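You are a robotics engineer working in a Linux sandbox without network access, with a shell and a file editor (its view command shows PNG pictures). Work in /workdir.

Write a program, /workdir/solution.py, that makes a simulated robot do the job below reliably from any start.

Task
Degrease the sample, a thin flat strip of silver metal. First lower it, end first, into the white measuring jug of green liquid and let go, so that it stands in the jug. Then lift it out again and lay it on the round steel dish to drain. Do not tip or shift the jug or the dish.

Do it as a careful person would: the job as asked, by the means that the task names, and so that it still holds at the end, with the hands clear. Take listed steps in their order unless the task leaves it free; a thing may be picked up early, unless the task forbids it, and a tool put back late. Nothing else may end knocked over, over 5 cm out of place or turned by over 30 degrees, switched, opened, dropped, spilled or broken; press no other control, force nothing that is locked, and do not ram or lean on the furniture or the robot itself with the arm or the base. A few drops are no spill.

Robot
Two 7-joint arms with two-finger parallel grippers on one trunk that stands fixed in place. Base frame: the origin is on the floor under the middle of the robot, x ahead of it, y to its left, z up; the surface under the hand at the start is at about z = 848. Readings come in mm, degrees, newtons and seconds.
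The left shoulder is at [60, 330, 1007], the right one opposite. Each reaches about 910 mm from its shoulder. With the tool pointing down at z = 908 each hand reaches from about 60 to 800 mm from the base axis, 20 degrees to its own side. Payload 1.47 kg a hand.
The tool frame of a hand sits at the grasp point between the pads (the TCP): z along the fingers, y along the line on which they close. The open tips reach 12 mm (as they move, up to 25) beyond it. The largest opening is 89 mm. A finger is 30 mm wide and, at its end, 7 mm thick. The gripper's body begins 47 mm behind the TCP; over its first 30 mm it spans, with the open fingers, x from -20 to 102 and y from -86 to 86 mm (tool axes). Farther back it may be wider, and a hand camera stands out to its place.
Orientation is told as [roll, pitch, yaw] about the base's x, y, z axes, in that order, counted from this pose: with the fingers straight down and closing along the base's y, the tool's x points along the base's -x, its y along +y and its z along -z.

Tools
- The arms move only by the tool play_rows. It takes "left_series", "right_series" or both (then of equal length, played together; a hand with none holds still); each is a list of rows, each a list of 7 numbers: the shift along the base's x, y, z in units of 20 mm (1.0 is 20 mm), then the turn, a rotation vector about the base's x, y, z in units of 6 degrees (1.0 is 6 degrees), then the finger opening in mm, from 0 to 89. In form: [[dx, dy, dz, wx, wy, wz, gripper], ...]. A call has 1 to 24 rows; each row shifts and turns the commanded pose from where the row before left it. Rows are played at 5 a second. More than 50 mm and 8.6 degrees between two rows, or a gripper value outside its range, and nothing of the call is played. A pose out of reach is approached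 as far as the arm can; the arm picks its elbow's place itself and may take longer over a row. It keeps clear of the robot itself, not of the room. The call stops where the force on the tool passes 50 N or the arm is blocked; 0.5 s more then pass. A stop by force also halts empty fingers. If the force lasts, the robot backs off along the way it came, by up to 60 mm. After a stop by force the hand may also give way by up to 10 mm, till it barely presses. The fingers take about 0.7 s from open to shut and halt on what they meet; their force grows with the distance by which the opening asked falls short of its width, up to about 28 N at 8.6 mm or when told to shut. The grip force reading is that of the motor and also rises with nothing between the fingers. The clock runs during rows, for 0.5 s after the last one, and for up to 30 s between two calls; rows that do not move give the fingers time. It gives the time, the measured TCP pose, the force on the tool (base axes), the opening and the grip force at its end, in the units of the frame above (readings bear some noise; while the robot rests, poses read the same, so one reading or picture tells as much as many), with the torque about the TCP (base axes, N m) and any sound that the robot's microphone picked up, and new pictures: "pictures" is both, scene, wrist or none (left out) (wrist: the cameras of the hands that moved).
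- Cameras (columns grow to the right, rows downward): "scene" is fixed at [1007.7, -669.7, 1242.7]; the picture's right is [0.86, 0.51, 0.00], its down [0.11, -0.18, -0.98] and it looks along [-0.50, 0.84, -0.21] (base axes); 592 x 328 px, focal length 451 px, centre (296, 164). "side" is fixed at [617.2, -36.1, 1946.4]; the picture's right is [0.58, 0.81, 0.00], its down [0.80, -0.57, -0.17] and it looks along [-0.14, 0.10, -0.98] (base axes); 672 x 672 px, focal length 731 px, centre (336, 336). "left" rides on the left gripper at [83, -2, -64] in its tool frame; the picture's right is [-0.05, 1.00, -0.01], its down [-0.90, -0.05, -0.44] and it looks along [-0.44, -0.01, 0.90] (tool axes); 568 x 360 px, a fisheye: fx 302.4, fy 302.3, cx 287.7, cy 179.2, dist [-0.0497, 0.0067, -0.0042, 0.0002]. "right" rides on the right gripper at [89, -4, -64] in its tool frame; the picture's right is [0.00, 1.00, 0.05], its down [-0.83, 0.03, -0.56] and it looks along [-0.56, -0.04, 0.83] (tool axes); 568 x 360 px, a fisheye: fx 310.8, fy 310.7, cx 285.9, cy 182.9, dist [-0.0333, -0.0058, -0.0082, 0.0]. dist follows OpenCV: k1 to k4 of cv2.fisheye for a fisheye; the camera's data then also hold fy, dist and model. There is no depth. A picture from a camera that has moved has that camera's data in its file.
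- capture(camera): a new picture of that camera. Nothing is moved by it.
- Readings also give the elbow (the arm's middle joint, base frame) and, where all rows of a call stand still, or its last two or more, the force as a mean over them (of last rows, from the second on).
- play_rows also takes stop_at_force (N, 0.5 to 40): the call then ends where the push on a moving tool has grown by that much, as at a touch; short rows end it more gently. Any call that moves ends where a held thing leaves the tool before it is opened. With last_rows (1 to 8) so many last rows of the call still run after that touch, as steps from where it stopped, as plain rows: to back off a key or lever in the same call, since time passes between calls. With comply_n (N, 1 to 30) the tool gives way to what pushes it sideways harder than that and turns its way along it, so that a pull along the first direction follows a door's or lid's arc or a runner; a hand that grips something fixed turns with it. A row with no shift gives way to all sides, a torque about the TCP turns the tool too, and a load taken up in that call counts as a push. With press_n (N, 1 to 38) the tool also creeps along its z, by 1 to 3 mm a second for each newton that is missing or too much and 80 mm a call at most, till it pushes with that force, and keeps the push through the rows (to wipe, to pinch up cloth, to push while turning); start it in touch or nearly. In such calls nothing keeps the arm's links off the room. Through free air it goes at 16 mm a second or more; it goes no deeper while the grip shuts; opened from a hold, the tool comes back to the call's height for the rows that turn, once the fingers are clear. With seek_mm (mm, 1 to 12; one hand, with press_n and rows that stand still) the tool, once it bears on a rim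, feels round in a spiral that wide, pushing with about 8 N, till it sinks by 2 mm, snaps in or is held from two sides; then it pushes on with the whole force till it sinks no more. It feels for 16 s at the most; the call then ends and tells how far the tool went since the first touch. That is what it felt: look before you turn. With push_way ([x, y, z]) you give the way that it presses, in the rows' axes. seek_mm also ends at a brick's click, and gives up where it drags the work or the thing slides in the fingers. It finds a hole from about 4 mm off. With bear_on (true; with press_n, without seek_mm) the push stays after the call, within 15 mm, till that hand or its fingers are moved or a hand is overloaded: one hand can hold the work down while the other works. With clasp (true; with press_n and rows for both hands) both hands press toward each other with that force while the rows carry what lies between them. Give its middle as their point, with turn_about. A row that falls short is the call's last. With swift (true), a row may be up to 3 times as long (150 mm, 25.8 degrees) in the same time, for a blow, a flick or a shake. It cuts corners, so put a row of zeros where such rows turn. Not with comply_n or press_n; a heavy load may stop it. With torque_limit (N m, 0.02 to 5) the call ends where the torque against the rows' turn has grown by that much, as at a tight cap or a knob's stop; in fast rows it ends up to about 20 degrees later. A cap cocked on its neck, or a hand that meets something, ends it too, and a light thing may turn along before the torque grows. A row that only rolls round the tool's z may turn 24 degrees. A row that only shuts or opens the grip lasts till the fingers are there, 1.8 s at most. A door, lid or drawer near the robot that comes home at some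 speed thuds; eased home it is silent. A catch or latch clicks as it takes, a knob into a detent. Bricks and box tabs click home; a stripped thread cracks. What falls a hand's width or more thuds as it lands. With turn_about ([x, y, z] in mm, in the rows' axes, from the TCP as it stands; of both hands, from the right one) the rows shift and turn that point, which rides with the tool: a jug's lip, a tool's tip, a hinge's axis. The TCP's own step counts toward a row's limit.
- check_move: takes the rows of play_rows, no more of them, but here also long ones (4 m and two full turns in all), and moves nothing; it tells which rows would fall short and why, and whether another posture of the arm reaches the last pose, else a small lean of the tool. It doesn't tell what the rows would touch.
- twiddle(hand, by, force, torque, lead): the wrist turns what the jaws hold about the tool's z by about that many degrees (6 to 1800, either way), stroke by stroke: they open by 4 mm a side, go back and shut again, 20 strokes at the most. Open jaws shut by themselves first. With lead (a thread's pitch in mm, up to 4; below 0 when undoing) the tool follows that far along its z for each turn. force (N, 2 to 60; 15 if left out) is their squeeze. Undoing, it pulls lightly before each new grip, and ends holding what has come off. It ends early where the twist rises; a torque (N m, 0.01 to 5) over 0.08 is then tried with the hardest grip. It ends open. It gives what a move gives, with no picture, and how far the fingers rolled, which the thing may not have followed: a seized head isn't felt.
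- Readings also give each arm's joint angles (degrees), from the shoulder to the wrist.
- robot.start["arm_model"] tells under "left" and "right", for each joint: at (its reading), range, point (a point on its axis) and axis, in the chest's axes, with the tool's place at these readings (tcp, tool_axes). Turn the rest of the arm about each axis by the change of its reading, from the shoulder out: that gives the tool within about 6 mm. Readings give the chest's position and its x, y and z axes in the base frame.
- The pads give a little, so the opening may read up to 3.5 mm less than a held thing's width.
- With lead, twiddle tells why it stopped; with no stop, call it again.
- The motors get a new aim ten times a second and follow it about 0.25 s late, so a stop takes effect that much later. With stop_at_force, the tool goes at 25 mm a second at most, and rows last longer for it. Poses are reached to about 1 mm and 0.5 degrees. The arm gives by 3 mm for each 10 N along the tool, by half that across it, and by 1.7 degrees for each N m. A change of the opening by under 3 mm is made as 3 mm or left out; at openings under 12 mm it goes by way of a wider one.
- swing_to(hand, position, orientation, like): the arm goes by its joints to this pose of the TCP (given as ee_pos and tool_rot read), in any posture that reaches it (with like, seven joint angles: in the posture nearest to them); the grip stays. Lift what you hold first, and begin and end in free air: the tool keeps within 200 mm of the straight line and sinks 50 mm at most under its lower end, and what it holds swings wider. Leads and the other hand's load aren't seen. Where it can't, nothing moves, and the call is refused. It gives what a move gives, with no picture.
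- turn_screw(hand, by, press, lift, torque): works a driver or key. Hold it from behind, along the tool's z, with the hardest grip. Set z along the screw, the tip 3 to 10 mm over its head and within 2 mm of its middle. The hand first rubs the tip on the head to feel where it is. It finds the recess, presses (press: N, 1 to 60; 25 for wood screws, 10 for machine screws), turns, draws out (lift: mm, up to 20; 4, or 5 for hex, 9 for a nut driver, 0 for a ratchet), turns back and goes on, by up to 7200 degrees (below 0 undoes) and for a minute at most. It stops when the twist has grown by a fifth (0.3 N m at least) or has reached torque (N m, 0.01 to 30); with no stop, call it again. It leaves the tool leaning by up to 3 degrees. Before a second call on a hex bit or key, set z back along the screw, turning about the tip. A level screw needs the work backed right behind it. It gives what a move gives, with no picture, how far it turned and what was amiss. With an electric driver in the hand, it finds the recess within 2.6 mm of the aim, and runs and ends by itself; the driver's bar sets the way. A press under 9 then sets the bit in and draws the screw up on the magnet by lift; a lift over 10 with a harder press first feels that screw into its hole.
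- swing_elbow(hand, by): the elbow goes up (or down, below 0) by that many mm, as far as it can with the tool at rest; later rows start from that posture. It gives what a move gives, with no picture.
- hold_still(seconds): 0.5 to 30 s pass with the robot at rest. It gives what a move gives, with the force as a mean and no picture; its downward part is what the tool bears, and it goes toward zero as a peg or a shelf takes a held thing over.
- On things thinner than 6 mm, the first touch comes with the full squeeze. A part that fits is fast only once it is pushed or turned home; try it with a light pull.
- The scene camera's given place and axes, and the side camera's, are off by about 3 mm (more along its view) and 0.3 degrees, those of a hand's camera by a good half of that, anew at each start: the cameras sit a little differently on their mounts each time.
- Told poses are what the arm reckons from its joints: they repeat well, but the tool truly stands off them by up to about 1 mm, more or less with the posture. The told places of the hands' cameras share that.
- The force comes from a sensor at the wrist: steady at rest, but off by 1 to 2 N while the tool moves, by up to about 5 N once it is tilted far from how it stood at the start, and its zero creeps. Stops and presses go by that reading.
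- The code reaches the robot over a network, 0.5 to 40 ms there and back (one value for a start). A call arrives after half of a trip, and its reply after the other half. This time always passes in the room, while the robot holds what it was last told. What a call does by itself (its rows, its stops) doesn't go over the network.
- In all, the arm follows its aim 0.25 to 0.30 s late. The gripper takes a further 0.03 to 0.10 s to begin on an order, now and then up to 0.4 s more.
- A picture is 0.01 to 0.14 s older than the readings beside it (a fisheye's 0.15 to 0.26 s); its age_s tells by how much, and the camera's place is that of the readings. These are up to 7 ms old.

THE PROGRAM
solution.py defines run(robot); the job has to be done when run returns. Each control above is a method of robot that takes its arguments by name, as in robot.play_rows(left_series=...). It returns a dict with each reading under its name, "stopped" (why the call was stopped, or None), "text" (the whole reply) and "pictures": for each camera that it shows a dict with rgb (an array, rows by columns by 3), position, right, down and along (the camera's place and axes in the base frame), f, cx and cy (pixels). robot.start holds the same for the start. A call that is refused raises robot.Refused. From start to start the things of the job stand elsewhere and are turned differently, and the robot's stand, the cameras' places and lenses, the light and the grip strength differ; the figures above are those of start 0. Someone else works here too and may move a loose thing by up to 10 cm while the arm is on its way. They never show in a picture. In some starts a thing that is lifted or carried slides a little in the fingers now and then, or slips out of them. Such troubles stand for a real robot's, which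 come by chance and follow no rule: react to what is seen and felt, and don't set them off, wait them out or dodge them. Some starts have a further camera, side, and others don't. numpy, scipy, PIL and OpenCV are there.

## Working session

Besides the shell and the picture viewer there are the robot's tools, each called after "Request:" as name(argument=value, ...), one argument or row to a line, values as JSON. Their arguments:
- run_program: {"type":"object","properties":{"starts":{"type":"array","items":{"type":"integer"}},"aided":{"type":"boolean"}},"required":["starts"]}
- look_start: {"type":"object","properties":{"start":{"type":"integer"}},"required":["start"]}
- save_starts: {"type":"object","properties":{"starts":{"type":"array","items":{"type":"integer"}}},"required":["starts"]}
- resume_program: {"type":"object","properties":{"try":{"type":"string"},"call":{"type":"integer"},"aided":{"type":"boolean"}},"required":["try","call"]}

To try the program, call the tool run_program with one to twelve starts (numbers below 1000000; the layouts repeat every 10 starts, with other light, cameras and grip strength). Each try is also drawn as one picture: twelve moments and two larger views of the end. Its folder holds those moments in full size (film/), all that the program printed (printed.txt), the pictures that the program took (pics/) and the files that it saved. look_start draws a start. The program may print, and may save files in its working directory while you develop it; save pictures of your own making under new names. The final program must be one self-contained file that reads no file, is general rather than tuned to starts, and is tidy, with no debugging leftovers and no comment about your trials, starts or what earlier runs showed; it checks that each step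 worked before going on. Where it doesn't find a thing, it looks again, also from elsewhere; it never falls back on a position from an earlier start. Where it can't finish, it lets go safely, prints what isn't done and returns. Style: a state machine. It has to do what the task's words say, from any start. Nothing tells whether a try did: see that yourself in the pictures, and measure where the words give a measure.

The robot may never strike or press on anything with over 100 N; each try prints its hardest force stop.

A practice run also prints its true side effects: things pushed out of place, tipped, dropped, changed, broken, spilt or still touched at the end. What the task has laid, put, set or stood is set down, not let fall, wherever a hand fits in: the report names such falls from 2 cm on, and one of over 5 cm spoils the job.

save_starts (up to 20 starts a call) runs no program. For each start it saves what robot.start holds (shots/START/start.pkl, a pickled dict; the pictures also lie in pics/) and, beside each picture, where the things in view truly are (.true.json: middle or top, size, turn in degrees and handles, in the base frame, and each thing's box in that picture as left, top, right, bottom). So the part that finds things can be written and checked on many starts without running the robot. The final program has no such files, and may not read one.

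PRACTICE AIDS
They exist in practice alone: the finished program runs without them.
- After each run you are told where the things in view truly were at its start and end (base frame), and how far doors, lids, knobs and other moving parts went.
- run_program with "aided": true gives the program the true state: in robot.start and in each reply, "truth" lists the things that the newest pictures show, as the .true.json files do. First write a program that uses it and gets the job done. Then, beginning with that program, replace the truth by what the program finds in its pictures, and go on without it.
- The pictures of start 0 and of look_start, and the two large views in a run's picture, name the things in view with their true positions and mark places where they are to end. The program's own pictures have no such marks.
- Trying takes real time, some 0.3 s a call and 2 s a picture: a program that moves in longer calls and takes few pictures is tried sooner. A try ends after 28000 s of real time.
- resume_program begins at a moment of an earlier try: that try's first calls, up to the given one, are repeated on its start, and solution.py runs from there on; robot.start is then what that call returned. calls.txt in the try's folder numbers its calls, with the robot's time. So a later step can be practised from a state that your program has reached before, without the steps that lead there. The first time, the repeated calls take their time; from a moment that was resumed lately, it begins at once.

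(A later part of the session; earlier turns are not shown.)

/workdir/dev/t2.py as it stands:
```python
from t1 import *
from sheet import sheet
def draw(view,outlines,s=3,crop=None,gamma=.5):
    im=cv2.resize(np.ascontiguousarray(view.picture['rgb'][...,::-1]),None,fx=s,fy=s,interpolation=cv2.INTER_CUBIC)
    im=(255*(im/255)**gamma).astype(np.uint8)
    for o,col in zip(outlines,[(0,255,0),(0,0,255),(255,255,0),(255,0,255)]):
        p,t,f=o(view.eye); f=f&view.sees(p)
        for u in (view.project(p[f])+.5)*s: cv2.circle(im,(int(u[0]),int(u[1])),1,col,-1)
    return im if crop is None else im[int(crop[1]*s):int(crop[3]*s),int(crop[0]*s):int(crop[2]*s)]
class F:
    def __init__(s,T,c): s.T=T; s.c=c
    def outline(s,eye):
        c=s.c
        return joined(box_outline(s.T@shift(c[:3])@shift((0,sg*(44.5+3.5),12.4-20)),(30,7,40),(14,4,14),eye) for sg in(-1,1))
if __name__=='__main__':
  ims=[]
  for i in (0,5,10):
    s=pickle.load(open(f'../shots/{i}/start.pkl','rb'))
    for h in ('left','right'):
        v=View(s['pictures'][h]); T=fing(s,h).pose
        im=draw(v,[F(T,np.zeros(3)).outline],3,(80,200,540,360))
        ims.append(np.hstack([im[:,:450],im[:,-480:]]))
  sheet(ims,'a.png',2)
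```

```bash
cd /workdir && cat src/2_vision.py && cat dev/hooks.py && cat dev/sum.sh dev/seg.sh dev/ed.py
```

```text
# ---------------------------------------------------------------------------- vision

SEARCH_AREA = np.array([(200, 1050), (-600, 600)])
EDGE_WINDOW = 40


class View:
    """One picture, with its camera and the bodies that may stand in the way in it."""

    def __init__(self, picture, blockers=()):
        self.picture, self.blockers = picture, list(blockers)
        self.eye = np.array(picture["position"], float)
        self.axes = np.array([picture["right"], picture["down"], picture["along"]], float).T
        smooth = cv2.GaussianBlur(np.asarray(picture["rgb"], np.float32), (0, 0), 0.7)
        red, green, blue = cv2.split(np.log(smooth + 12))
        self.tones = cv2.merge([(red + green + blue) / 3, 1.5 * (red - green), 1.2 * (green - blue)])

    def behind(self, *bodies):
        view = copy(self)
        view.blockers = [*self.blockers, *bodies]
        return view

    def project(self, points):
        local, lens = (points - self.eye) @ self.axes, self.picture
        if lens.get("model") == "fisheye":
            aside = norm(local[..., :2]) + 1e-9
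            angle = np.minimum(np.arctan2(aside, local[..., 2]), 1.4)
            scale = angle * np.polyval([*lens["dist"][::-1], 1], angle ** 2) / aside
        else:
            scale = 1 / np.maximum(local[..., 2], 1)
        focal = np.array([lens["f"], lens.get("fy", lens["f"])])
        return local[..., :2] * scale[..., None] * focal + (lens["cx"] - 0.5, lens["cy"] - 0.5)

    def sees(self, points):
        pixels, size = self.project(points), np.array(self.tones.shape[1::-1])
        seen = ((pixels > 3) & (pixels < size - 4)).all(-1)
        seen &= unit(points - self.eye) @ self.axes[:, 2] > cos(56)
        for blocker in self.blockers:
            seen &= ~blocker.hides(self.eye, points)
        return seen

    def sample(self, pixels):
        return cv2.remap(self.tones, pixels.astype(np.float32), None, cv2.INTER_LINEAR,
                         borderMode=cv2.BORDER_REPLICATE)

    def across(self, points, tangents):
        """The pixels of outline points, the outline's normals there and how little it is foreshortened."""
        pixels = self.project(points)
        along = unit(self.project(points + tangents) - pixels)
        return pixels, along[:, ::-1] * (1, -1), norm(np.cross(unit(points - self.eye), tangents))

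    def profiles(self, pixels, normals, window):
        line = pixels[:, None] + np.arange(-window, window + 1)[:, None] * normals[:, None]
        aside = 2 * (normals[:, ::-1] * (1, -1))[:, None]
        return sum(self.sample(line + side * aside) for side in (-1, 0, 1)) / 3

    def contrast(self, pixels, normals):
        """How much the outline's two sides differ, in colour more than in brightness."""
        tones = self.profiles(pixels, normals, 5)
        return norm((tones[:, :4].mean(1) - tones[:, -4:].mean(1)) * (0.25, 1, 1))

    def edges(self, pixels, normals, window):
        """How clearly an edge runs along the outline at each whole pixel's offset from it."""
        tones = self.profiles(pixels, normals, window + 1)
        step = norm(tones[:, 2:] - tones[:, :-2])
        around = gaussian_filter1d(step, 3.5, axis=1)
        return (step - around) / (around + 0.06)

    def from_above(self, grid):
        """The picture laid on a level grid of points, and where that is in sight."""
        seen = cv2.resize(self.sees(grid[::5, ::5]).astype(np.float32), grid.shape[1::-1])
        return self.sample(self.project(grid)), cv2.erode(seen, np.ones((7, 7)))


def edge_field(views, grid):
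    """Edge directions on the grid as doubled angles, averaged over the views."""
    field, weight = 0, 0
    for view in views:
        tones, seen = view.from_above(grid)
        tones = cv2.GaussianBlur(tones, (0, 0), 0.8)
        slope = np.gradient(tones, axis=1) + 1j * np.gradient(tones, axis=0)
        field = field + seen * (slope ** 2).sum(-1) / ((abs(slope) ** 2).sum(-1) + 0.05 ** 2)
        weight = weight + seen
    return field / (weight + 0.4)


class Search:
    """Tries outlines at every place of an area."""
    STEP, LAYER, BORDER = 2, 4, 48

    def __init__(self, views, area, height):
        xs, ys = np.meshgrid(*(np.arange(*span, self.STEP, dtype=float) for span in area))
        self.views, self.grid, self.layers = views, np.stack([xs, ys, np.full_like(xs, height)], -1), {}

    def layer(self, index):
        if index not in self.layers:
            field = edge_field(self.views, self.grid + index * self.LAYER * Z)
            self.layers[index] = np.pad(field, self.BORDER).astype(np.complex64)
        return self.layers[index]

    def match(self, points, tangents):
        """How well the edges follow a line that is given from each place of the grid."""
        total, (rows, columns) = 0, self.grid.shape[:2]
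        cells = np.round(points / (self.STEP, self.STEP, self.LAYER)).astype(int) + (self.BORDER, self.BORDER, 0)
        for (column, row, index), way in zip(cells, unit(tangents[:, :2])):
            total -= (self.layer(index)[row:row + rows, column:column + columns] * complex(*way) ** -2).real
        return np.maximum(total / len(points), 0.01)

    def best(self, scores):
        """The three best places, the best first, each with the index of the score that won there."""
        score = np.max(scores, 0)
        cells = zip(*np.nonzero((score == maximum_filter(score, 25)) & (score > 0.1)))
        return [(self.grid[cell], np.argmax([each[cell] for each in scores]))
                for cell in sorted(cells, key=lambda cell: -score[cell])[:3]]


def vessel_guesses(kind, views, table):
    """The likeliest places of a vessel of that kind on a table of roughly that height."""
    model, scores = kind(np.zeros(3)), []
    search = Search(views, SEARCH_AREA, table + model.height)
    rims = list(product(model.radius * np.arange(0.93, 1.06, 0.03), range(-16, 17, 8)))
    for rim in rims:
        quarters = zip(*(np.split(part, 4) for part in model.ring(*rim, 96)))
        scores.append(np.prod([search.match(*quarter) for quarter in quarters], 0) ** 0.25)
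    return [kind(place + (rims[index][1] - model.height) * Z) for place, index in search.best(scores)]


def strip_guesses(strip, views, area, table, rests=((0, 0),)):
    """The likeliest poses of the strip; each of `rests` is a height of its lower end and a slope."""
    search, poses, scores = Search(views, area, table + strip.thickness), [], []
    for (height, rise), azimuth in product(rests, range(0, 360, 3)):
        if rise or azimuth < 180:
            pose = sloped((height + strip.length / 2 * sin(rise)) * Z, azimuth, rise)
            sides = []
            for (along, out, count), sign in product(((X, Y, 24), (Y, X, 10)), (-0.5, 0.5)):
                side = (np.linspace(-0.45, 0.45, count)[:, None] * along + sign * out) * strip.size
                sides.append(search.match(carry(pose, side), np.tile(pose[:3, :3] @ along, (count, 1))))
            ends = [cv2.dilate(end, np.ones((3, 3))) for end in sides[2:]]
            scores.append((sides[0] * sides[1]) ** 0.3 * (ends[0] * ends[1]) ** 0.2)
            poses.append(pose @ shift(-strip.thickness / 2 * Z))
    return [strip.at(shift(place) @ poses[index]) for place, index in search.best(scores)]


def support(outline, views, slack=1, coloured=False):
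    """The share of an outline's visible length that lies on edges, or on edges between two colours."""
    found = total = 0
    for view in views:
        points, tangents, facing = outline(view.eye)
        seen = facing & view.sees(points)
        if seen.any():
            pixels, normals, weights = view.across(points[seen], tangents[seen])
            hits = np.clip(view.edges(pixels, normals, slack + 8)[:, 8:-8].max(1) / 0.5, 0, 1)
            if coloured:
                hits *= np.interp(view.contrast(pixels, normals), (0.05, 0.15), (0, 1))
            found, total = found + hits @ weights, total + weights.sum()
    return found / max(total, 30)


def fit(build, spread, views, rounds=4):
    """The thing build(change) whose outline lies best on the pictures' edges.

    `spread` tells by how much each number of the change is expected to differ from zero.
    """
    spread, random = np.array(spread, float), np.random.default_rng(0)
    best = np.zeros(len(spread))
    for width in 1.2 * 0.6 ** np.arange(rounds):
        shapes = [build((best + nudge) * spread).outline for nudge in (0, *0.01 * np.eye(len(spread)))]
        edges, rates = [], []
        for view in views:
            points, tangents, facing = shapes[0](view.eye)
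            seen = facing & view.sees(points)
            if seen.any():
                pixels, normals, weights = view.across(points[seen], tangents[seen])
                moved = np.array([view.project(shape(view.eye)[0][seen]) for shape in shapes[1:]])
                rates.append(((moved - pixels) * normals).sum(-1) / 0.01)
                edges.append(weights[:, None] * view.edges(pixels, normals, EDGE_WINDOW))
        if not edges:
            break
        tries = [anneal(np.vstack(edges), np.hstack(rates), best, width * part, random)
                 for part in (1, 1, 0.5, 0.2, 0.05)]
        best = max(tries, key=lambda found: found[0])[1]
    return build(best * spread)


def anneal(edges, rates, start, width, random):
    """Cross-entropy search, given the edges across each point and how fast the points move."""
    def score(numbers, table):
        at = np.clip((numbers - start) @ rates + EDGE_WINDOW, 0, 2 * EDGE_WINDOW - 0.001)
        index = at.astype(int) + np.arange(len(table)) * table.shape[1]
        value = table.take(index) * (1 - at % 1) + table.take(index + 1) * (at % 1)
        return value.mean(-1) - 0.006 * (numbers ** 2).sum(-1)

    mean, scatter = start, width ** 2 * np.eye(len(start))
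    for blur in (2, 1.5, 1.5, 1, 1, 0.7, 0.7, 0.5, 0.5, 0.5):
        drawn = random.multivariate_normal(mean, scatter, 400)
        table = gaussian_filter1d(np.maximum(edges, 0), blur, axis=1)
        elite = drawn[np.argsort(score(drawn, table))[-24:]]
        mean, scatter = elite[-10:].mean(0), 0.1 * scatter + np.atleast_2d(np.cov(elite.T))
    return score(mean, np.maximum(edges, 0)), mean


def fit_vessel(vessel, views, reach, rise):
    """The vessel moved by about `reach`, raised by about `rise` and scaled to suit the pictures."""
    def build(change):
        scale = 1 + change[3]
        return replace(vessel, foot=vessel.foot + change[:3], radius=scale * vessel.radius,
                       height=scale * vessel.height, floor=scale * vessel.floor)

    return fit(build, [reach, reach, rise, 0.025], views)


def fit_handle(jug, views):
    def turned(way):
        return replace(jug, handle=way)

    rough = max(range(0, 360, 2), key=lambda way: support(turned(way).handle_outline, views, 2))
    return turned(rough)


def fit_lying(strip, views, reach, resize=False):
    """The strip moved in its own plane, and perhaps resized, to suit the pictures."""
    def build(change):
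        moved = strip.at(strip.pose @ shift((*change[:2], 0)) @ turn(Z, change[2]))
        if resize:
            moved.length, moved.width = strip.length + change[3], strip.width + change[4]
            moved.pose = moved.pose @ shift(change[5] * Z)
        return moved

    sizes = [0.04 * strip.length, 0.04 * strip.width, 3] if resize else []
    return fit(build, [reach, reach, 3, *sizes], views)


def fit_freely(strip, views, reach, twist):
    """The strip shifted by about `reach` and turned by about `twist` to suit the pictures."""
    def build(change):
        move = shift(change[:3])
        move[:3, :3] = Rotation.from_rotvec(change[3:], degrees=True).as_matrix()
        return strip.at(strip.pose @ move)

    return fit(build, [reach] * 3 + [twist] * 3, views)


def standing(strip, jug, azimuth, lean, skew=0.0, gap=0.0):
    """The pose of a strip with its foot on the jug's floor that leans on the rim toward `azimuth`."""
    out = np.sqrt(jug.mouth ** 2 - (strip.width / 2 / cos(skew)) ** 2) - gap
    inside = ((jug.height - jug.floor) / cos(lean) - strip.width / 2 * abs(sin(skew))) / cos(skew)
    return (sloped(jug.centre + out * heading(azimuth), azimuth, 90 - lean) @ turn(Z, skew)
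            @ shift((strip.length / 2 - inside, 0, strip.thickness / 2)))


def fit_standing(strip, jug, views, rough):
    def build(change):
        pose = standing(strip, jug, *(rough + change[:3]), change[3])
        return strip.at(pose @ shift((*change[4:6], 0)) @ turn(X, change[6]))

    return fit(build, [5, 3, 1 + abs(rough[2]) / 4, 1.2, 1.2, 1.5, 1.5], views)


def resting(strip, dish, azimuth, margin):
    """The pose of a strip that climbs from the dish's floor to its rim toward `azimuth`."""
    low = np.sqrt(dish.floor_radius ** 2 - (strip.width / 2) ** 2) - margin
    high = np.sqrt(dish.mouth ** 2 - (strip.width / 2) ** 2)
    rise = np.degrees(np.arctan2(dish.height - dish.floor, low + high))
    end = dish.foot + dish.floor * Z - low * heading(azimuth)
    return sloped(end, azimuth, rise) @ shift((strip.length / 2, 0, strip.thickness / 2))


def fit_held(strip, tool, views):
    """The held strip, slid and pivoted between the pads to suit the pictures."""
    def moved(slide, pivot, across=0):
        return strip.at(strip.pose @ turn(Y, pivot, pads) @ shift((slide, 0, across)))

    def fitted(slide, pivot):
        def build(change):
            return replace(moved(slide + change[0], pivot + change[1], change[2]), width=strip.width + change[3])

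        return fit(build, [3.5, 3, 1.5, 0.8], views)

    pads = carry(inverse(strip.pose) @ tool, 18 * Z) * X
    roughs = sorted(product((-12, 0, 12), range(-120, 31, 5)),
                    key=lambda rough: support(moved(*rough).outline, views, 3))
    tries = [(fitted(0, 0), 0.03)] + [(fitted(*rough), 0) for rough in roughs[-3:]]
    return strip.at(max(tries, key=lambda tried: support(tried[0].outline, views) + tried[1])[0].pose)


def strip_candidates(guess, jug, dish, views):
    """Groups of fitted poses of the strip near the guess, the likelier ways to rest first."""
    def best_of(options, pose_of):
        return max(options, key=lambda option: support(guess.at(pose_of(*option)).outline, views, 3))

    def in_jug(*skews):
        if all(view.sees(jug.centre) for view in views):
            for skew in skews:
                ways = product(range(0, 360, 5), range(8, 34, 6), [skew])
                yield fit_standing(guess, jug, views, best_of(ways, partial(standing, guess, jug)))

    if jug.holds(guess):
        yield list(in_jug(0))
    if dish.holds(guess):
        azimuth = azimuth_of(guess.pose[:3, 0] * guess.pose[2, 0])
        way = best_of(product(azimuth + np.arange(-8, 9, 4), range(0, 25, 3)), partial(resting, guess, dish))
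        yield [fit_freely(guess.at(resting(guess, dish, *way)), views, 2, 1.5)]
    area, table = guess.centre[:2, None] + (-170, 170), jug.foot[2]
    yield [*in_jug(0), *(fit_lying(flat, views, 3) for flat in strip_guesses(guess, views, area, table))]
    rests = [*product([0], range(7, 64, 7)), *product([dish.floor], (13, 19)),
             *product((30, dish.height, jug.height), [0])]
    yield [*in_jug(-20, -10, 10, 20),
           *(fit_freely(raised, views, 3, 4) for raised in strip_guesses(guess, views, area, table, rests))]




# ================= DEV HOOKS
import pickle as _pk, time as _tm, functools as _ft, inspect as _in, traceback as _tb
np.set_printoptions(precision=1, suppress=True, linewidth=200)
_T = {}; _S = dict(n=0, t=0, saved=0, job=None)
def _truth():
    out = {}
    for k, t in _T.items():
        c = np.array(t['centre'], float)
        if k == 'jug': c = c - 18 * heading(t['yaw'])
        out[k] = dict(t, c=c)
    return out
class _Robot:
    def __init__(s, r):
        s.r = r; s.start = r.start; s.Refused = r.Refused; s.note(r.start)
    def note(s, rep):
        for t in rep.get('truth', []):
            k = t['name'].split()[-1]
            if k in _T and k != 'bar' and norm(np.array(t['centre']) - _T[k]['centre']) > 1.5: print('   !! moved', k, _T[k]['centre'], '->', t['centre'])
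            _T[k] = t
    def __getattr__(s, name):
        def f(**kw):
            rep = getattr(s.r, name)(**kw); _S['n'] += 1; s.note(rep); _S['t'] = rep.get('time', _S['t'])
            if name in ('play_rows', 'swing_to'):
                h = kw.get('hand') or ('left' if 'left_series' in kw else 'right')
                rel = ''
                if 'bar' in _T:
                    R = Rotation.from_euler('xyz', rep[h + '_tool_rot'], degrees=True).as_matrix() @ TOOL_DOWN
                    b = _T['bar']; rel = f"bar {b['centre']} y{b['yaw']} t{b['tilt']}"
                    if rep[h + '_finger_force'] > 10: rel += f" rel {(np.array(b['centre']) - rep[h + '_ee_pos']) @ R}"
                dq = f"dq {abs(np.array(kw['like']) - rep[h + '_joint angles']).max():.0f}" if 'like' in kw else ''
                print(f"    #{_S['n']} {_S['t']:.0f}s {name[:5]} {h[0]} {np.array(rep[h + '_ee_pos'])} F{np.array(rep[h + '_wrist_force'])} g{rep[h + '_grip_width']}/{rep[h + '_finger_force']} {dq} {rel} {(rep['stopped'] or '')[:70]}")
            return rep
        return f
def _err(o):
    T = _truth()
    if isinstance(o, Strip):
        s = f"strip {o.centre} az {azimuth_of(o.pose[:3,0]):.1f} tilt {o.tilt:.1f} size {o.size}"
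        if 'bar' in T: s += f" ERR {o.centre - T['bar']['c']} (yaw {T['bar']['yaw']} tilt {T['bar']['tilt']})"
        return s
    if isinstance(o, Vessel):
        k = type(o).__name__.lower(); s = f"{k} {o.centre} r {o.radius:.1f} h {o.height:.1f} handle {getattr(o, 'handle', None)}"
        if k in T: s += f" ERR {o.centre - (*T[k]['c'][:2], T[k]['foot_top_z'][1])} yaw {T[k]['yaw']}"
        return s
    return str(o)
def _save(tag, **kw):
    kw['views'] = [(dict(v.picture), v.eye, [(type(b).__name__, vars(b)) for b in v.blockers]) for v in kw['views']]
    for k, v in kw.items():
        if isinstance(v, (Strip, Vessel)): kw[k] = (type(v).__name__, vars(v))
    _S['saved'] += 1
    _pk.dump(dict(kw, truth=_truth()), open(f"v{_S['saved']:02d}_{tag}.pkl", 'wb'))
_support = support
def support(outline, views, slack=1, coloured=False, fr=None):
    r = _support(outline, views, slack, coloured); fr = fr or _in.currentframe().f_back
    if fr.f_code.co_name == 'certainty': fr = fr.f_back
    if fr.f_code.co_qualname.startswith('Job.') and '<' not in fr.f_code.co_qualname:
        print(f"  SEE {fr.f_code.co_name} v{_S['saved'] + 1:02d} sup {r:.2f} {[round(float(_support(outline, [v], slack)), 2) for v in views]}", _err(outline.__self__))
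        j = _S['job']; _save(fr.f_code.co_name, views=views, thing=outline.__self__, jug=j.jug, dish=j.dish, strip=j.strip, tool=j.arm.pose, load=j.arm.load, arm=j.arm.name, cams=j.rig.cameras)
    return r
_fit_held = fit_held
def fit_held(strip, tool, views):
    r = _fit_held(strip, tool, views); support(r.outline, views, fr=_in.currentframe().f_back); return r
def _wrap(f):
    def g(*a, **k):
        r = f(*a, **k); print('  ', f.__name__, _err(r)); return r
    return g
fit_handle = _wrap(fit_handle)
def _state(f):
    @_ft.wraps(f)
    def g(s):
        print(f"== {f.__name__} #{_S['n']} t={_S['t']:.0f} cpu={_tm.process_time():.0f}"); return f(s)
    return g
for _s in State:
    if hasattr(Job, _s.name.lower()): setattr(Job, _s.name.lower(), _state(getattr(Job, _s.name.lower())))
def _plan(f):
    @_ft.wraps(f)
    def g(s, *a, **k):
        m = f(s, *a, **k)
        if _in.currentframe().f_back.f_code.co_qualname.startswith('Job.'):
            z = m.grasp[:3, 2]
            print(f"  PLAN {f.__name__} {m.arm.name} cost {m.cost:.1f} slant {np.degrees(np.arctan2(-z[0], -z[2])):.0f} roll {0 if m.grasp[1,1] > 0 else 180} g {place_of(m.grasp)} az {azimuth_of(m.strip.pose[:3,0]):.0f} rise {np.degrees(np.arcsin(m.strip.pose[2,0])):.1f} tool {place_of(m.tool)}")
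        return m
    return g
for _n in ('take', 'dip', 'lay'): setattr(Planner, _n, _plan(getattr(Planner, _n)))
def run(robot):
    r = _Robot(robot)
    try:
        j = _S['job'] = Job(r)
        print('cams', j.rig.cameras, [a.camera_error for a in j.rig.arms], 'table', _T.get('jug', {}).get('foot_top_z'))
        j.run()
    except Exception:
        print(_tb.format_exc())
    print('END', _S['n'], 'calls', _S['t'], 's cpu', round(_tm.process_time()))
    print('\n' * 2500)
#!/bin/bash
# compact story of each try of a run
for f in /workdir/runs/$1*/printed.txt; do printf "\n%s:" $(basename $(dirname $f)); awk '/^    #/{n=$1} /^  PLAN/{printf " %s(%s%.0f s%s r%s)", $2,substr($3,1,1),$5,$7,$9} /^== (draw_near|put_back)/{printf " %s",$2} /^[A-Z_]+:|^END|^Done|^Not|^The|Error|!!/{printf " %s %s;", n, substr($0,1,70)}' $f | sed -e 's/the strip has //g; s/the strip is //g; s/\.0//g; s/stood in the jug and now lies on the dish.//; s/ out of the fingers//g; s/ in the fingers//g; s/no longer where it was/GONE/g; s/  */ /g' | cut -c1-${2:-700}; done
#!/bin/bash
# seg.sh run from to
awk -v a=$2 -v b=$3 '/^    #/{n=substr($1,2)+0} n>=a && n<=b && NF && !/check_vessels|^== (find_v|recover|check)/' /workdir/runs/$1/printed.txt | sed -e 's/size.*ERR/ERR/' -e 's/\.0\b//g' -e 's/  */ /g' -e 's/stopped in row.*/STOP/' -e 's/\[ /[/g' | cut -c1-150
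import os
os.chdir('/workdir')
def sub(f,a,b):
    s=open(f).read(); assert s.count(a)==1,(f,a,s.count(a)); open(f,'w').write(s.replace(a,b))
def between(f,a,b,new):
    s=open(f).read(); i=s.index(a); j=s.index(b,i) if b else len(s); open(f,'w').write(s[:i]+new+s[j:])
G,V,A,P,R,J=[f'src/{n}.py' for n in '1_geometry 2_vision 3_arm 4_plan 5_rig 6_job'.split()]
```

```bash
cd /workdir && sed -n 1,285p src/1_geometry.py
```

```text
"""Degrease the sample: stand the metal strip in the jug, then lay it on the dish.

Lengths are in mm and angles in degrees, in the base frame. A pose is a 4 x 4 matrix.
"""
from contextlib import contextmanager, suppress
from copy import copy
from dataclasses import dataclass, replace
from enum import Enum, auto
from functools import partial
from itertools import product

import cv2
import numpy as np
from scipy.ndimage import gaussian_filter1d, maximum_filter
from scipy.spatial.transform import Rotation

# ---------------------------------------------------------------------------- geometry

X, Y, Z = np.eye(3)


def sin(angle):
    return np.sin(np.radians(angle))


def cos(angle):
    return np.cos(np.radians(angle))


def wrap(angle):
    return (angle + 180) % 360 - 180


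def norm(vectors):
    return np.linalg.norm(vectors, axis=-1)


def unit(vectors):
    return vectors / (norm(vectors)[..., None] + 1e-12)


def heading(azimuth):
    """The level unit vector(s) of that azimuth."""
    return np.stack([cos(azimuth), sin(azimuth), np.zeros(np.shape(azimuth))], -1)


def azimuth_of(vector):
    return np.degrees(np.arctan2(vector[1], vector[0]))


def shift(vector):
    pose = np.eye(4)
    pose[:3, 3] = vector
    return pose


def turn(axis, angle, point=(0, 0, 0)):
    """The pose(s) of a turn by the angle(s) about a unit axis through the point."""
    skew = np.array([[0, -axis[2], axis[1]], [axis[2], 0, -axis[0]], [-axis[1], axis[0], 0]])
    angle = np.asarray(angle, float)[..., None, None]
    pose = np.zeros(angle.shape[:-2] + (4, 4))
    pose[..., :3, :3] = np.eye(3) + sin(angle) * skew + (1 - cos(angle)) * (skew @ skew)
    pose[..., :3, 3] = point - pose[..., :3, :3] @ point
    pose[..., 3, 3] = 1
    return pose


def sloped(place, azimuth, rise):
    """A pose whose x axis climbs by `rise` toward `azimuth` and whose y axis is level."""
    return shift(place) @ turn(Z, azimuth) @ turn(Y, -rise)


def above(pose, height):
    return shift(height * Z) @ pose


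def inverse(pose):
    return np.linalg.inv(pose)


def place_of(pose):
    return pose[..., :3, 3]


def carry(pose, points):
    """Points of the pose's own frame, told in the frame that the pose is given in."""
    return (pose[..., :3, :3] @ np.asarray(points, float)[..., None])[..., 0] + place_of(pose)


def turn_between(first, second):
    return Rotation.from_matrix(second[:3, :3] @ first[:3, :3].T).as_rotvec(degrees=True)


@dataclass
class Boxes:
    """Boxes that are aligned with the axes of one pose."""
    pose: np.ndarray
    low: np.ndarray
    high: np.ndarray

    def corners(self):
        picks = np.array(list(product((False, True), repeat=3)))
        return carry(self.pose, np.where(picks, self.high[:, None], self.low[:, None]))

    def gaps(self, points):
        """For each box the distance to the nearest of the points; below zero if inside."""
        local = (points - place_of(self.pose)) @ self.pose[:3, :3]
        beyond = np.maximum(self.low[:, None] - local, local - self.high[:, None])
        return (norm(np.maximum(beyond, 0)) + np.minimum(beyond.max(-1), 0)).min(1, initial=1e3)

    def hides(self, eye, points):
        start = (eye - place_of(self.pose)) @ self.pose[:3, :3]
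        way = ((points - eye) @ self.pose[:3, :3])[..., None, :] + 1e-9
        first, second = (self.low - start) / way, (self.high - start) / way
        enter, leave = np.minimum(first, second).max(-1), np.maximum(first, second).min(-1)
        return ((0 < enter) & (enter < leave) & (enter < 0.995)).any(-1)


def box_outline(pose, size, counts, eye):
    """Points on a box's edges, the edges' directions there, and which of them face the eye."""
    half = np.asarray(size) / 2
    local_eye = (eye - place_of(pose)) @ pose[:3, :3]
    points, tangents, facing = [], [], []
    for axis, first, second in product(range(3), (-1, 1), (-1, 1)):
        signs = np.roll([0.0, first, second], axis)
        edge = np.tile(signs, (counts[axis], 1))
        edge[:, axis] = np.linspace(-1, 1, counts[axis] + 2)[1:-1]
        points.append(edge * half)
        tangents.append(np.tile(pose[:3, axis], (counts[axis], 1)))
        facing.append(np.full(counts[axis], (signs * local_eye > half).any()))
    return carry(pose, np.vstack(points)), np.vstack(tangents), np.concatenate(facing)


def joined(outlines):
    return tuple(np.concatenate(part) for part in zip(*outlines))


# ---------------------------------------------------------------------------- the things

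@dataclass
class Strip:
    """The sample. Its pose lies at its middle, with x along it and z across its faces."""
    pose: np.ndarray
    length: float = 140.0
    width: float = 40.0
    thickness: float = 6.0

    @property
    def size(self):
        return np.array([self.length, self.width, self.thickness])

    @property
    def centre(self):
        return place_of(self.pose)

    @property
    def bottom(self):
        return self.centre[2] - abs(self.pose[2, :3]) @ self.size / 2

    @property
    def tilt(self):
        return np.degrees(np.arccos(min(abs(self.pose[2, 2]), 1)))

    def at(self, pose):
        return replace(self, pose=pose)

    def boxes(self):
        return Boxes(self.pose, -self.size[None] / 2, self.size[None] / 2)

    def outline(self, eye):
        return box_outline(self.pose, self.size, (36, 16, 2), eye)

    def surface(self):
        return np.vstack([self.outline(Z)[0], self.boxes().corners()[0]])

    def hides(self, eye, points):
        return self.boxes().hides(eye, points)


@dataclass
class Vessel:
    """A round open vessel with a straight, flaring wall; `foot` is where its axis meets the table."""
    foot: np.ndarray
    radius: float
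    height: float
    wall: float
    floor: float
    taper: float

    @property
    def centre(self):
        return self.foot + self.height * Z

    @property
    def mouth(self):
        return self.radius - self.wall

    @property
    def floor_radius(self):
        return self.mouth * self.taper

    def holds(self, strip):
        return (norm((strip.centre - self.foot)[:2]) < 0.7 * self.radius
                and self.floor - 7 < strip.bottom - self.foot[2] < self.floor + 35)

    def ring(self, radius, height, count):
        angles = np.arange(count) * 360 / count
        return self.foot + radius * heading(angles) + height * Z, heading(angles + 90)

    def rings(self):
        return [(self.radius, self.height - 0.7, 90), (self.mouth, self.height - 0.7, 45)]

    def outline(self, eye):
        points, tangents = joined(self.ring(*ring) for ring in self.rings())
        return points, tangents, ~self.walls_off(eye, points)

    def surface(self):
        rings = [(self.radius, self.height, 100), (self.mouth, self.height, 100)]
        rings += [(self.radius * (self.taper + (1 - self.taper) * part), self.height * part, 36)
                  for part in (0.3, 0.5, 0.7, 0.87)]
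        return np.vstack([self.ring(*ring)[0] for ring in rings])

    def hides(self, eye, points):
        """Whether each point is behind the wall, or in line with the rim, whose edges would pass for its own."""
        crossing = eye + (points - eye) * (self.centre[2] - eye[2]) / np.minimum(points - eye, -1e-3)[..., 2:]
        on_rim = abs(norm(crossing - self.centre) - self.mouth - self.wall / 2) < self.wall
        return on_rim | self.walls_off(eye, points)

    def walls_off(self, eye, points):
        """Whether the line of sight to each point crosses the wall below the rim."""
        local, way = points - self.foot, eye - points
        to_rim = np.clip((self.height - local[..., 2]) / np.maximum(way[..., 2], 1e-3), 0, 1)
        steps = to_rim[..., None] * np.linspace(0.1, 1, 8)
        line = local[..., None, :] + steps[..., None] * way[..., None, :]
        bore = np.interp(line[..., 2], (self.floor, self.height), (self.floor_radius, self.mouth))
        inside = norm(line[..., :2]) < bore + self.wall / 2
        on_floor = norm(local[..., :2]) < self.floor_radius + 1
        return (inside.any(-1) | on_floor) & ~inside.all(-1) & (local[..., 2] < self.height - 2)


@dataclass
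class Dish(Vessel):
    radius: float = 75.0
    height: float = 42.0
    wall: float = 2.5
    floor: float = 14.0
    taper: float = 0.86

    def rings(self):
        return super().rings() + [(self.floor_radius, self.floor, 45)]

    def surface(self):
        floor = [self.ring(radius, self.floor, int(radius))[0] for radius in np.arange(self.floor_radius, 5, -12)]
        return np.vstack([super().surface(), *floor])


@dataclass
class Jug(Vessel):
    radius: float = 48.0
    height: float = 110.0
    wall: float = 3.0
    floor: float = 4.0
    taper: float = 0.85
    handle: float | None = None

    def hides(self, eye, points):
        local = points - self.centre
        sunk = (norm(local[..., :2]) < self.mouth) & (local[..., 2] < -0.36 * self.height)
        return sunk | super().hides(eye, points)

    def handle_outline(self, eye):
        """The two outer edges of the handle."""
        bends = np.array([(1.1, 0.95), (1.35, 0.94), (1.6, 0.87), (1.72, 0.76), (1.7, 0.4), (1.3, 0.25)])
        along = np.linspace(0, len(bends) - 1, 26)
        out, up = (np.interp(along, range(len(bends)), column)[:, None] for column in bends.T)
        spine = self.foot + out * self.radius * heading(self.handle) + up * self.height * Z
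        points = np.vstack([spine + side * heading(self.handle + 90) for side in (-5, 5)])
        return points, np.tile(unit(np.gradient(spine, axis=0)), (2, 1)), ~self.walls_off(eye, points)

    def surface(self):
        handles = range(0, 360, 20) if self.handle is None else [self.handle]
        return np.vstack([super().surface()]
                         + [replace(self, handle=way).handle_outline(Z)[0] for way in handles])
```

```bash
cd /workdir && bash dev/seg.sh 011_start141 0 45 | head -70; cat dev/vw.py
```

```text
cams ['scene', 'right', 'left', 'side'] [array([1.7, 0.6, -3.5]), array([-3.7, 1.2, 1.8])] table [851, 961]
== survey #0 t=0 cpu=1
 #1 3s swing l [336.5 370.2 1212.7] F[0.1 -0.7 0.8] g89/0 dq 3 bar [389, -45, 854] y72 t0 
 #2 5s swing r [336.7 -374.6 1214.1] F[-0.1 0.1 -0.2] g89/0.1 dq 13 bar [389, -45, 854] y72 t0 
 #8 11s swing r [558.6 -206.5 1064.7] F[-0.1 -0.1 -0.2] g89/0.1 dq 0 bar [389, -45, 854] y72 t0 
 #11 14s swing r [540.4 -151.2 1069.2] F[0.1 0.3 0. ] g89/0 dq 1 bar [389, -45, 854] y72 t0 
 SEE find_vessel v01 sup 0.86 [0.83, 0.88] jug [595.2 -154.5 962.8] r 47.8 h 109.6 handle None ERR [-0.8 -0.6 1.8] yaw 3
 fit_handle jug [595.2 -154.5 962.8] r 47.8 h 109.6 handle 2 ERR [-0.8 -0.6 1.8] yaw 3
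 #14 21s swing r [711.1 20.2 1014.1] F[0.4 0.1 -0.5] g89/0 dq 1 bar [389, -45, 854] y72 t0 
 #17 24s swing r [669. 85.5 1018.9] F[0.1 -0.5 0.1] g89/0 dq 0 bar [389, -45, 854] y72 t0 
 SEE find_vessel v02 sup 0.80 [0.8, 0.81] dish [747.4 97.2 894.4] r 75.1 h 42.1 handle None ERR [-0.6 -0.8 1.4] yaw -62
== find_strip #19 t=25 cpu=10
 #20 30s swing r [523.3 -12.5 1003. ] F[0. 0. -0.1] g89/0 dq 8 bar [389, -45, 854] y72 t0 
 #21 31s swing r [377.4 -110.7 1003.2] F[0. 0.1 0.2] g89/0 dq 0 bar [389, -45, 854] y72 t0 
 #22 32s swing r [378.2 -110.3 963. ] F[0.1 0. 0.1] g89/0.1 dq 1 bar [389, -45, 854] y72 t0 
 #25 35s swing r [337.1 -62.1 967.7] F[-0.4 0.1 0.1] g89/0.1 dq 1 bar [389, -45, 854] y72 t0 
 SEE strip_near v03 sup 1.00 [1, 1] strip [388.8 -44.6 853.2] az 72.2 tilt 0 ERR [-0.2 0.4 -0.8] (yaw 72 tilt 0)
== take #27 t=36 cpu=14
 PLAN take left cost 6.2 slant -0 roll 180 g [58.8 0. 21.8] az -108 rise 0 tool [370.8 -100.5 875. ]
 #28 52s swing r [336.4 -218.4 1093.8] F[-0.1 0.1 0. ] g89/0 dq 0 bar [389, -45, 854] y72 t0 
 #29 54s swing r [336.8 -375. 1220.9] F[0. 0.4 0. ] g89/0 dq 26 bar [389, -45, 854] y72 t0 
 #30 56s play_ l [336.7 370. 1212.7] F[0.1 -0.5 0.7] g54.1/0.1 bar [389, -45, 854] y72 t0 
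 #31 57s swing l [353.8 134.4 1072.6] F[0.4 0. 0.7] g54.1/0.1 dq 1 bar [389, -45, 854] y72 t0 
 #32 60s swing l [372. -99.7 934.1] F[0.1 0.1 -0.1] g54.1/0.1 dq 3 bar [418, -91, 854] y72 t0 
 #33 63s play_ l [369.7 -101.3 905.7] F[0. 0.1 0.3] g54.1/0.1 bar [418, -91, 854] y72 t0 
 SEE approach v04 sup 0.21 [0.31] strip [389.4 -47.1 853.2] az -107.1 tilt 0 ERR [-28.6 43.9 -0.8] (yaw 72 tilt 0)
TAKE: the strip is no longer where it was
 #36 66s play_ l [370.1 -101.1 964.4] F[0. 0.1 0. ] g54.1/0 bar [418, -91, 854] y72 t0 
== find_strip #41 t=67 cpu=27
 #42 69s swing l [353.5 -63.4 963.1] F[0. -0.1 0.3] g54.1/0.1 dq 11 bar [418, -91, 854] y72 t0 
 #43 70s swing l [337.2 -24.5 960.9] F[-0.2 -0.1 0.3] g54.1/0.1 dq 1 bar [418, -91, 854] y72 t0 
from t2 import *
import sol, glob
np.set_printoptions(precision=1,suppress=True,linewidth=170)
def mk(x):
    if isinstance(x,tuple) and len(x)==2 and isinstance(x[0],str): return getattr(sol,x[0])(**x[1])
    return x
def ld(f):
    if not f.endswith('.pkl'): f=glob.glob('../runs/'+f+'*.pkl')[0]
    d=pickle.load(open(f,'rb')); V=[]
    for pic,eye,bl in d['views']:
        v=View(pic,[mk(b) for b in bl]); v.eye=eye; V.append(v)
    d={k:mk(v) for k,v in d.items()}; d['views']=V; d['f']=f; return d
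if __name__=='__main__':
    ims=[]
    for a in sys.argv[3:]:
        f,*ix=a.split(':'); d=ld(f)
        for k,v in enumerate(d['views']):
            if not ix or str(k) in ix[0]: ims.append(draw(v,[d['thing'].outline],float(sys.argv[2]),gamma=.7))
    sheet(ims,'a.png',int(sys.argv[1]))
```

```bash
cd /workdir && bash dev/seg.sh 011_start141 43 75 | head -40; cd dev; OMP_NUM_THREADS=1 python vw.py 2 1.4 011_start141/v06 011_start141/v05
```

```text
 #43 70s swing l [337.2 -24.5 960.9] F[-0.2 -0.1 0.3] g54.1/0.1 dq 1 bar [418, -91, 854] y72 t0 
 #46 73s swing l [383.7 14.9 957.8] F[0.2 0.1 0.4] g54.1/0.1 dq 1 bar [418, -91, 854] y72 t0 
 SEE strip_near v07 sup 0.85 [0.81, 0.92] strip [418.7 -90.2 856.2] az 72.9 tilt 0 ERR [0.7 0.8 2.2] (yaw 72 tilt 0)
== take #48 t=74 cpu=29
 PLAN take left cost 6.2 slant -0 roll 180 g [58.8 0. 21.8] az -107 rise 0 tool [401.4 -146.3 878. ]
 #49 90s play_ l [383.6 14.9 957.7] F[0.2 0. 0.7] g54.1/0.1 bar [418, -91, 854] y72 t0 
 #50 91s swing l [401.4 -146.8 936.3] F[0. -0.1 0.1] g54.1/0 dq 1 bar [418, -91, 854] y72 t0 
 #51 94s play_ l [401.4 -145.7 909.8] F[-0.1 -0.1 0. ] g54.1/0.1 bar [418, -91, 854] y72 t0 
 SEE approach v08 sup 0.76 [0.77] strip [418.6 -89. 856.2] az -107.1 tilt 0 ERR [0.6 2. 2.2] (yaw 72 tilt 0)
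 #54 97s play_ l [400.6 -146.1 886.4] F[-0.1 -0.1 0.1] g54.1/0.1 bar [418, -91, 854] y72 t0 
 SEE approach v09 sup 0.45 [0.46] strip [419.2 -88.2 856.2] az -107.2 tilt 0 ERR [1.2 2.8 2.2] (yaw 72 tilt 0)
TAKE: the strip is no longer where it was
 #57 100s play_ l [400.6 -145.9 945. ] F[0. 0. 0.] g54.1/0 bar [418, -91, 854] y72 t0 
== find_strip #62 t=101 cpu=42
 #63 103s swing l [384.5 -107.4 954.7] F[-0.4 0. 0. ] g54.1/0 dq 1 bar [418, -91, 854] y72 t0 
 #64 105s swing l [368.3 -69.8 964.3] F[-0.3 -0.3 0.5] g54.1/0 dq 0 bar [418, -91, 854] y72 t0 
 #67 108s swing l [413.7 -30.1 960.5] F[0.4 0. 0.5] g54.1/0.1 dq 3 bar [418, -91, 854] y72 t0 
 SEE strip_near v12 sup 0.75 [0.85, 0.76] strip [418.7 -88.5 856.2] az 72.2 tilt 0 ERR [0.7 2.5 2.2] (yaw 72 tilt 0)
== take #69 t=109 cpu=44
 PLAN take left cost 6.2 slant -0 roll 180 g [58.8 0. 21.8] az -108 rise 0 tool [400.8 -144.5 878. ]
 #70 123s play_ l [413.7 -30.1 960.6] F[0.2 -0.2 0.5] g54.1/0.1 bar [418, -91, 854] y72 t0 
 #71 125s swing l [400.2 -144.4 935.9] F[-0.4 0.2 0.3] g54.1/0 dq 3 bar [418, -91, 854] y72 t0 
 #72 127s play_ l [401.2 -144.8 909.7] F[0. 0.2 0.3] g54.1/0.1 bar [418, -91, 854] y72 t0 
 SEE approach v13 sup 0.76 [0.76] strip [418.6 -89.4 856.2] az -107.4 tilt 0 ERR [0.6 1.6 2.2] (yaw 72 tilt 0)
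 #75 130s play_ l [401.3 -144.8 886.8] F[0. 0. 0.2] g54.1/0 bar [418, -91, 854] y72 t0 
 SEE approach v14 sup 0.43 [0.44] strip [419.3 -88.8 856.2] az -107.2 tilt 0 ERR [1.3 2.2 2.2] (yaw 72 tilt 0)
TAKE: the strip is no longer where it was
```

View /workdir/dev/a.png

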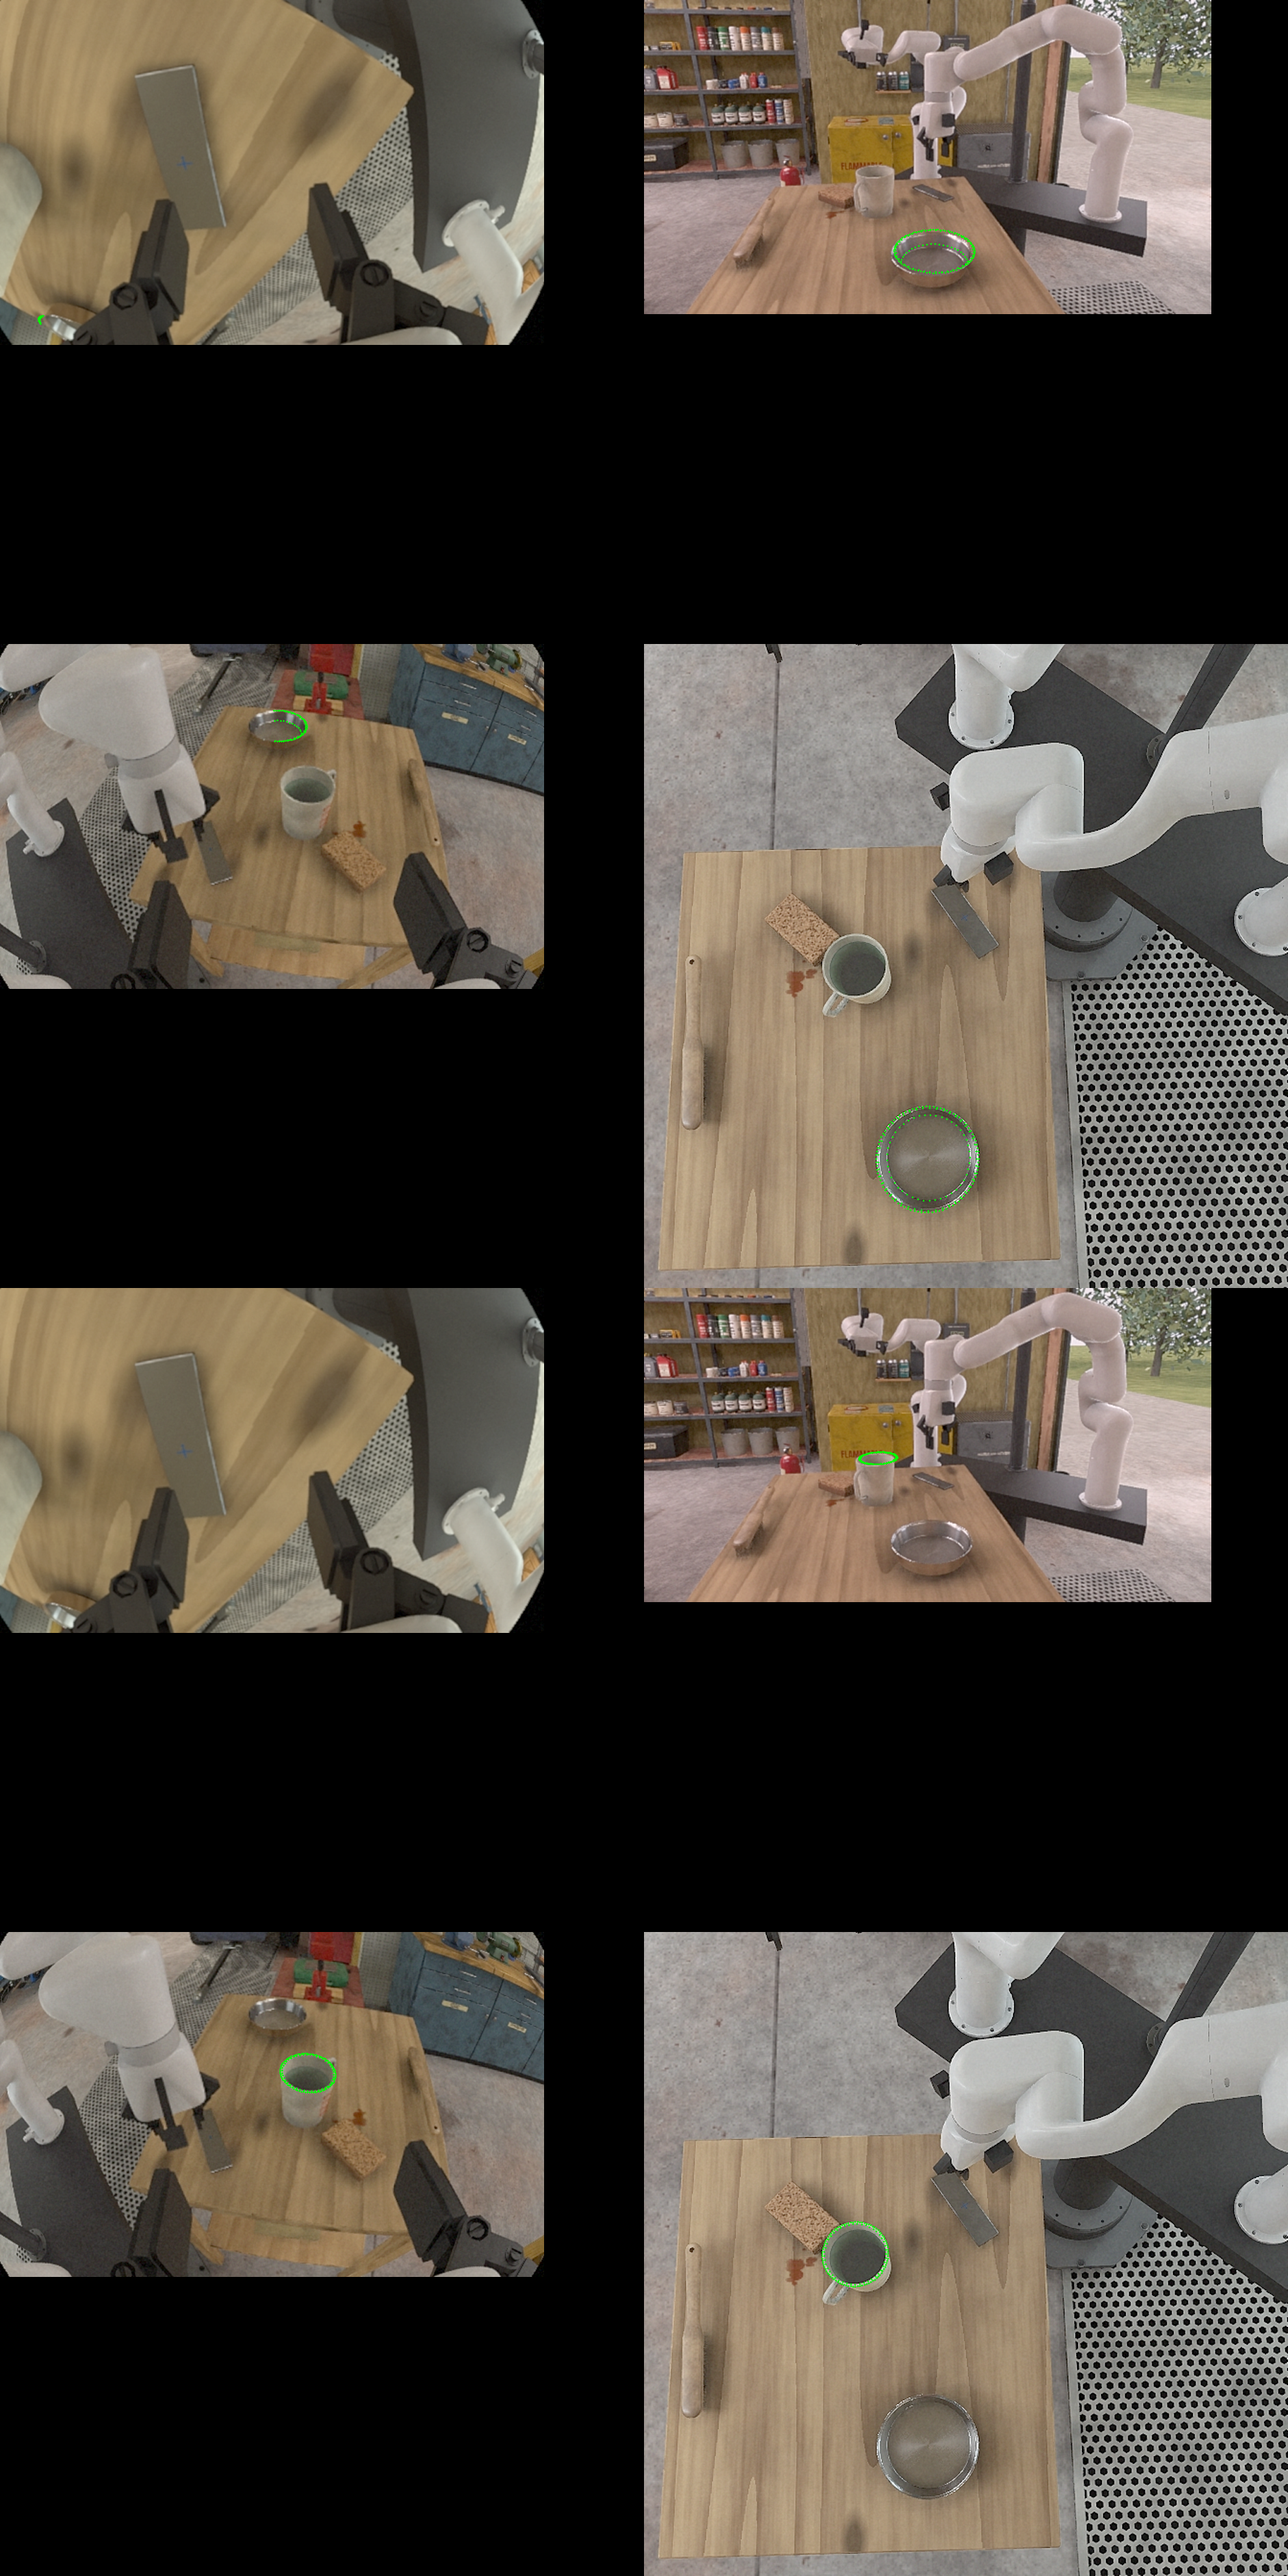

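```bash
cd /workdir/dev; OMP_NUM_THREADS=1 python vw.py 2 1.2 011_start141/v08 011_start141/v09
```

```text
(no output)
```

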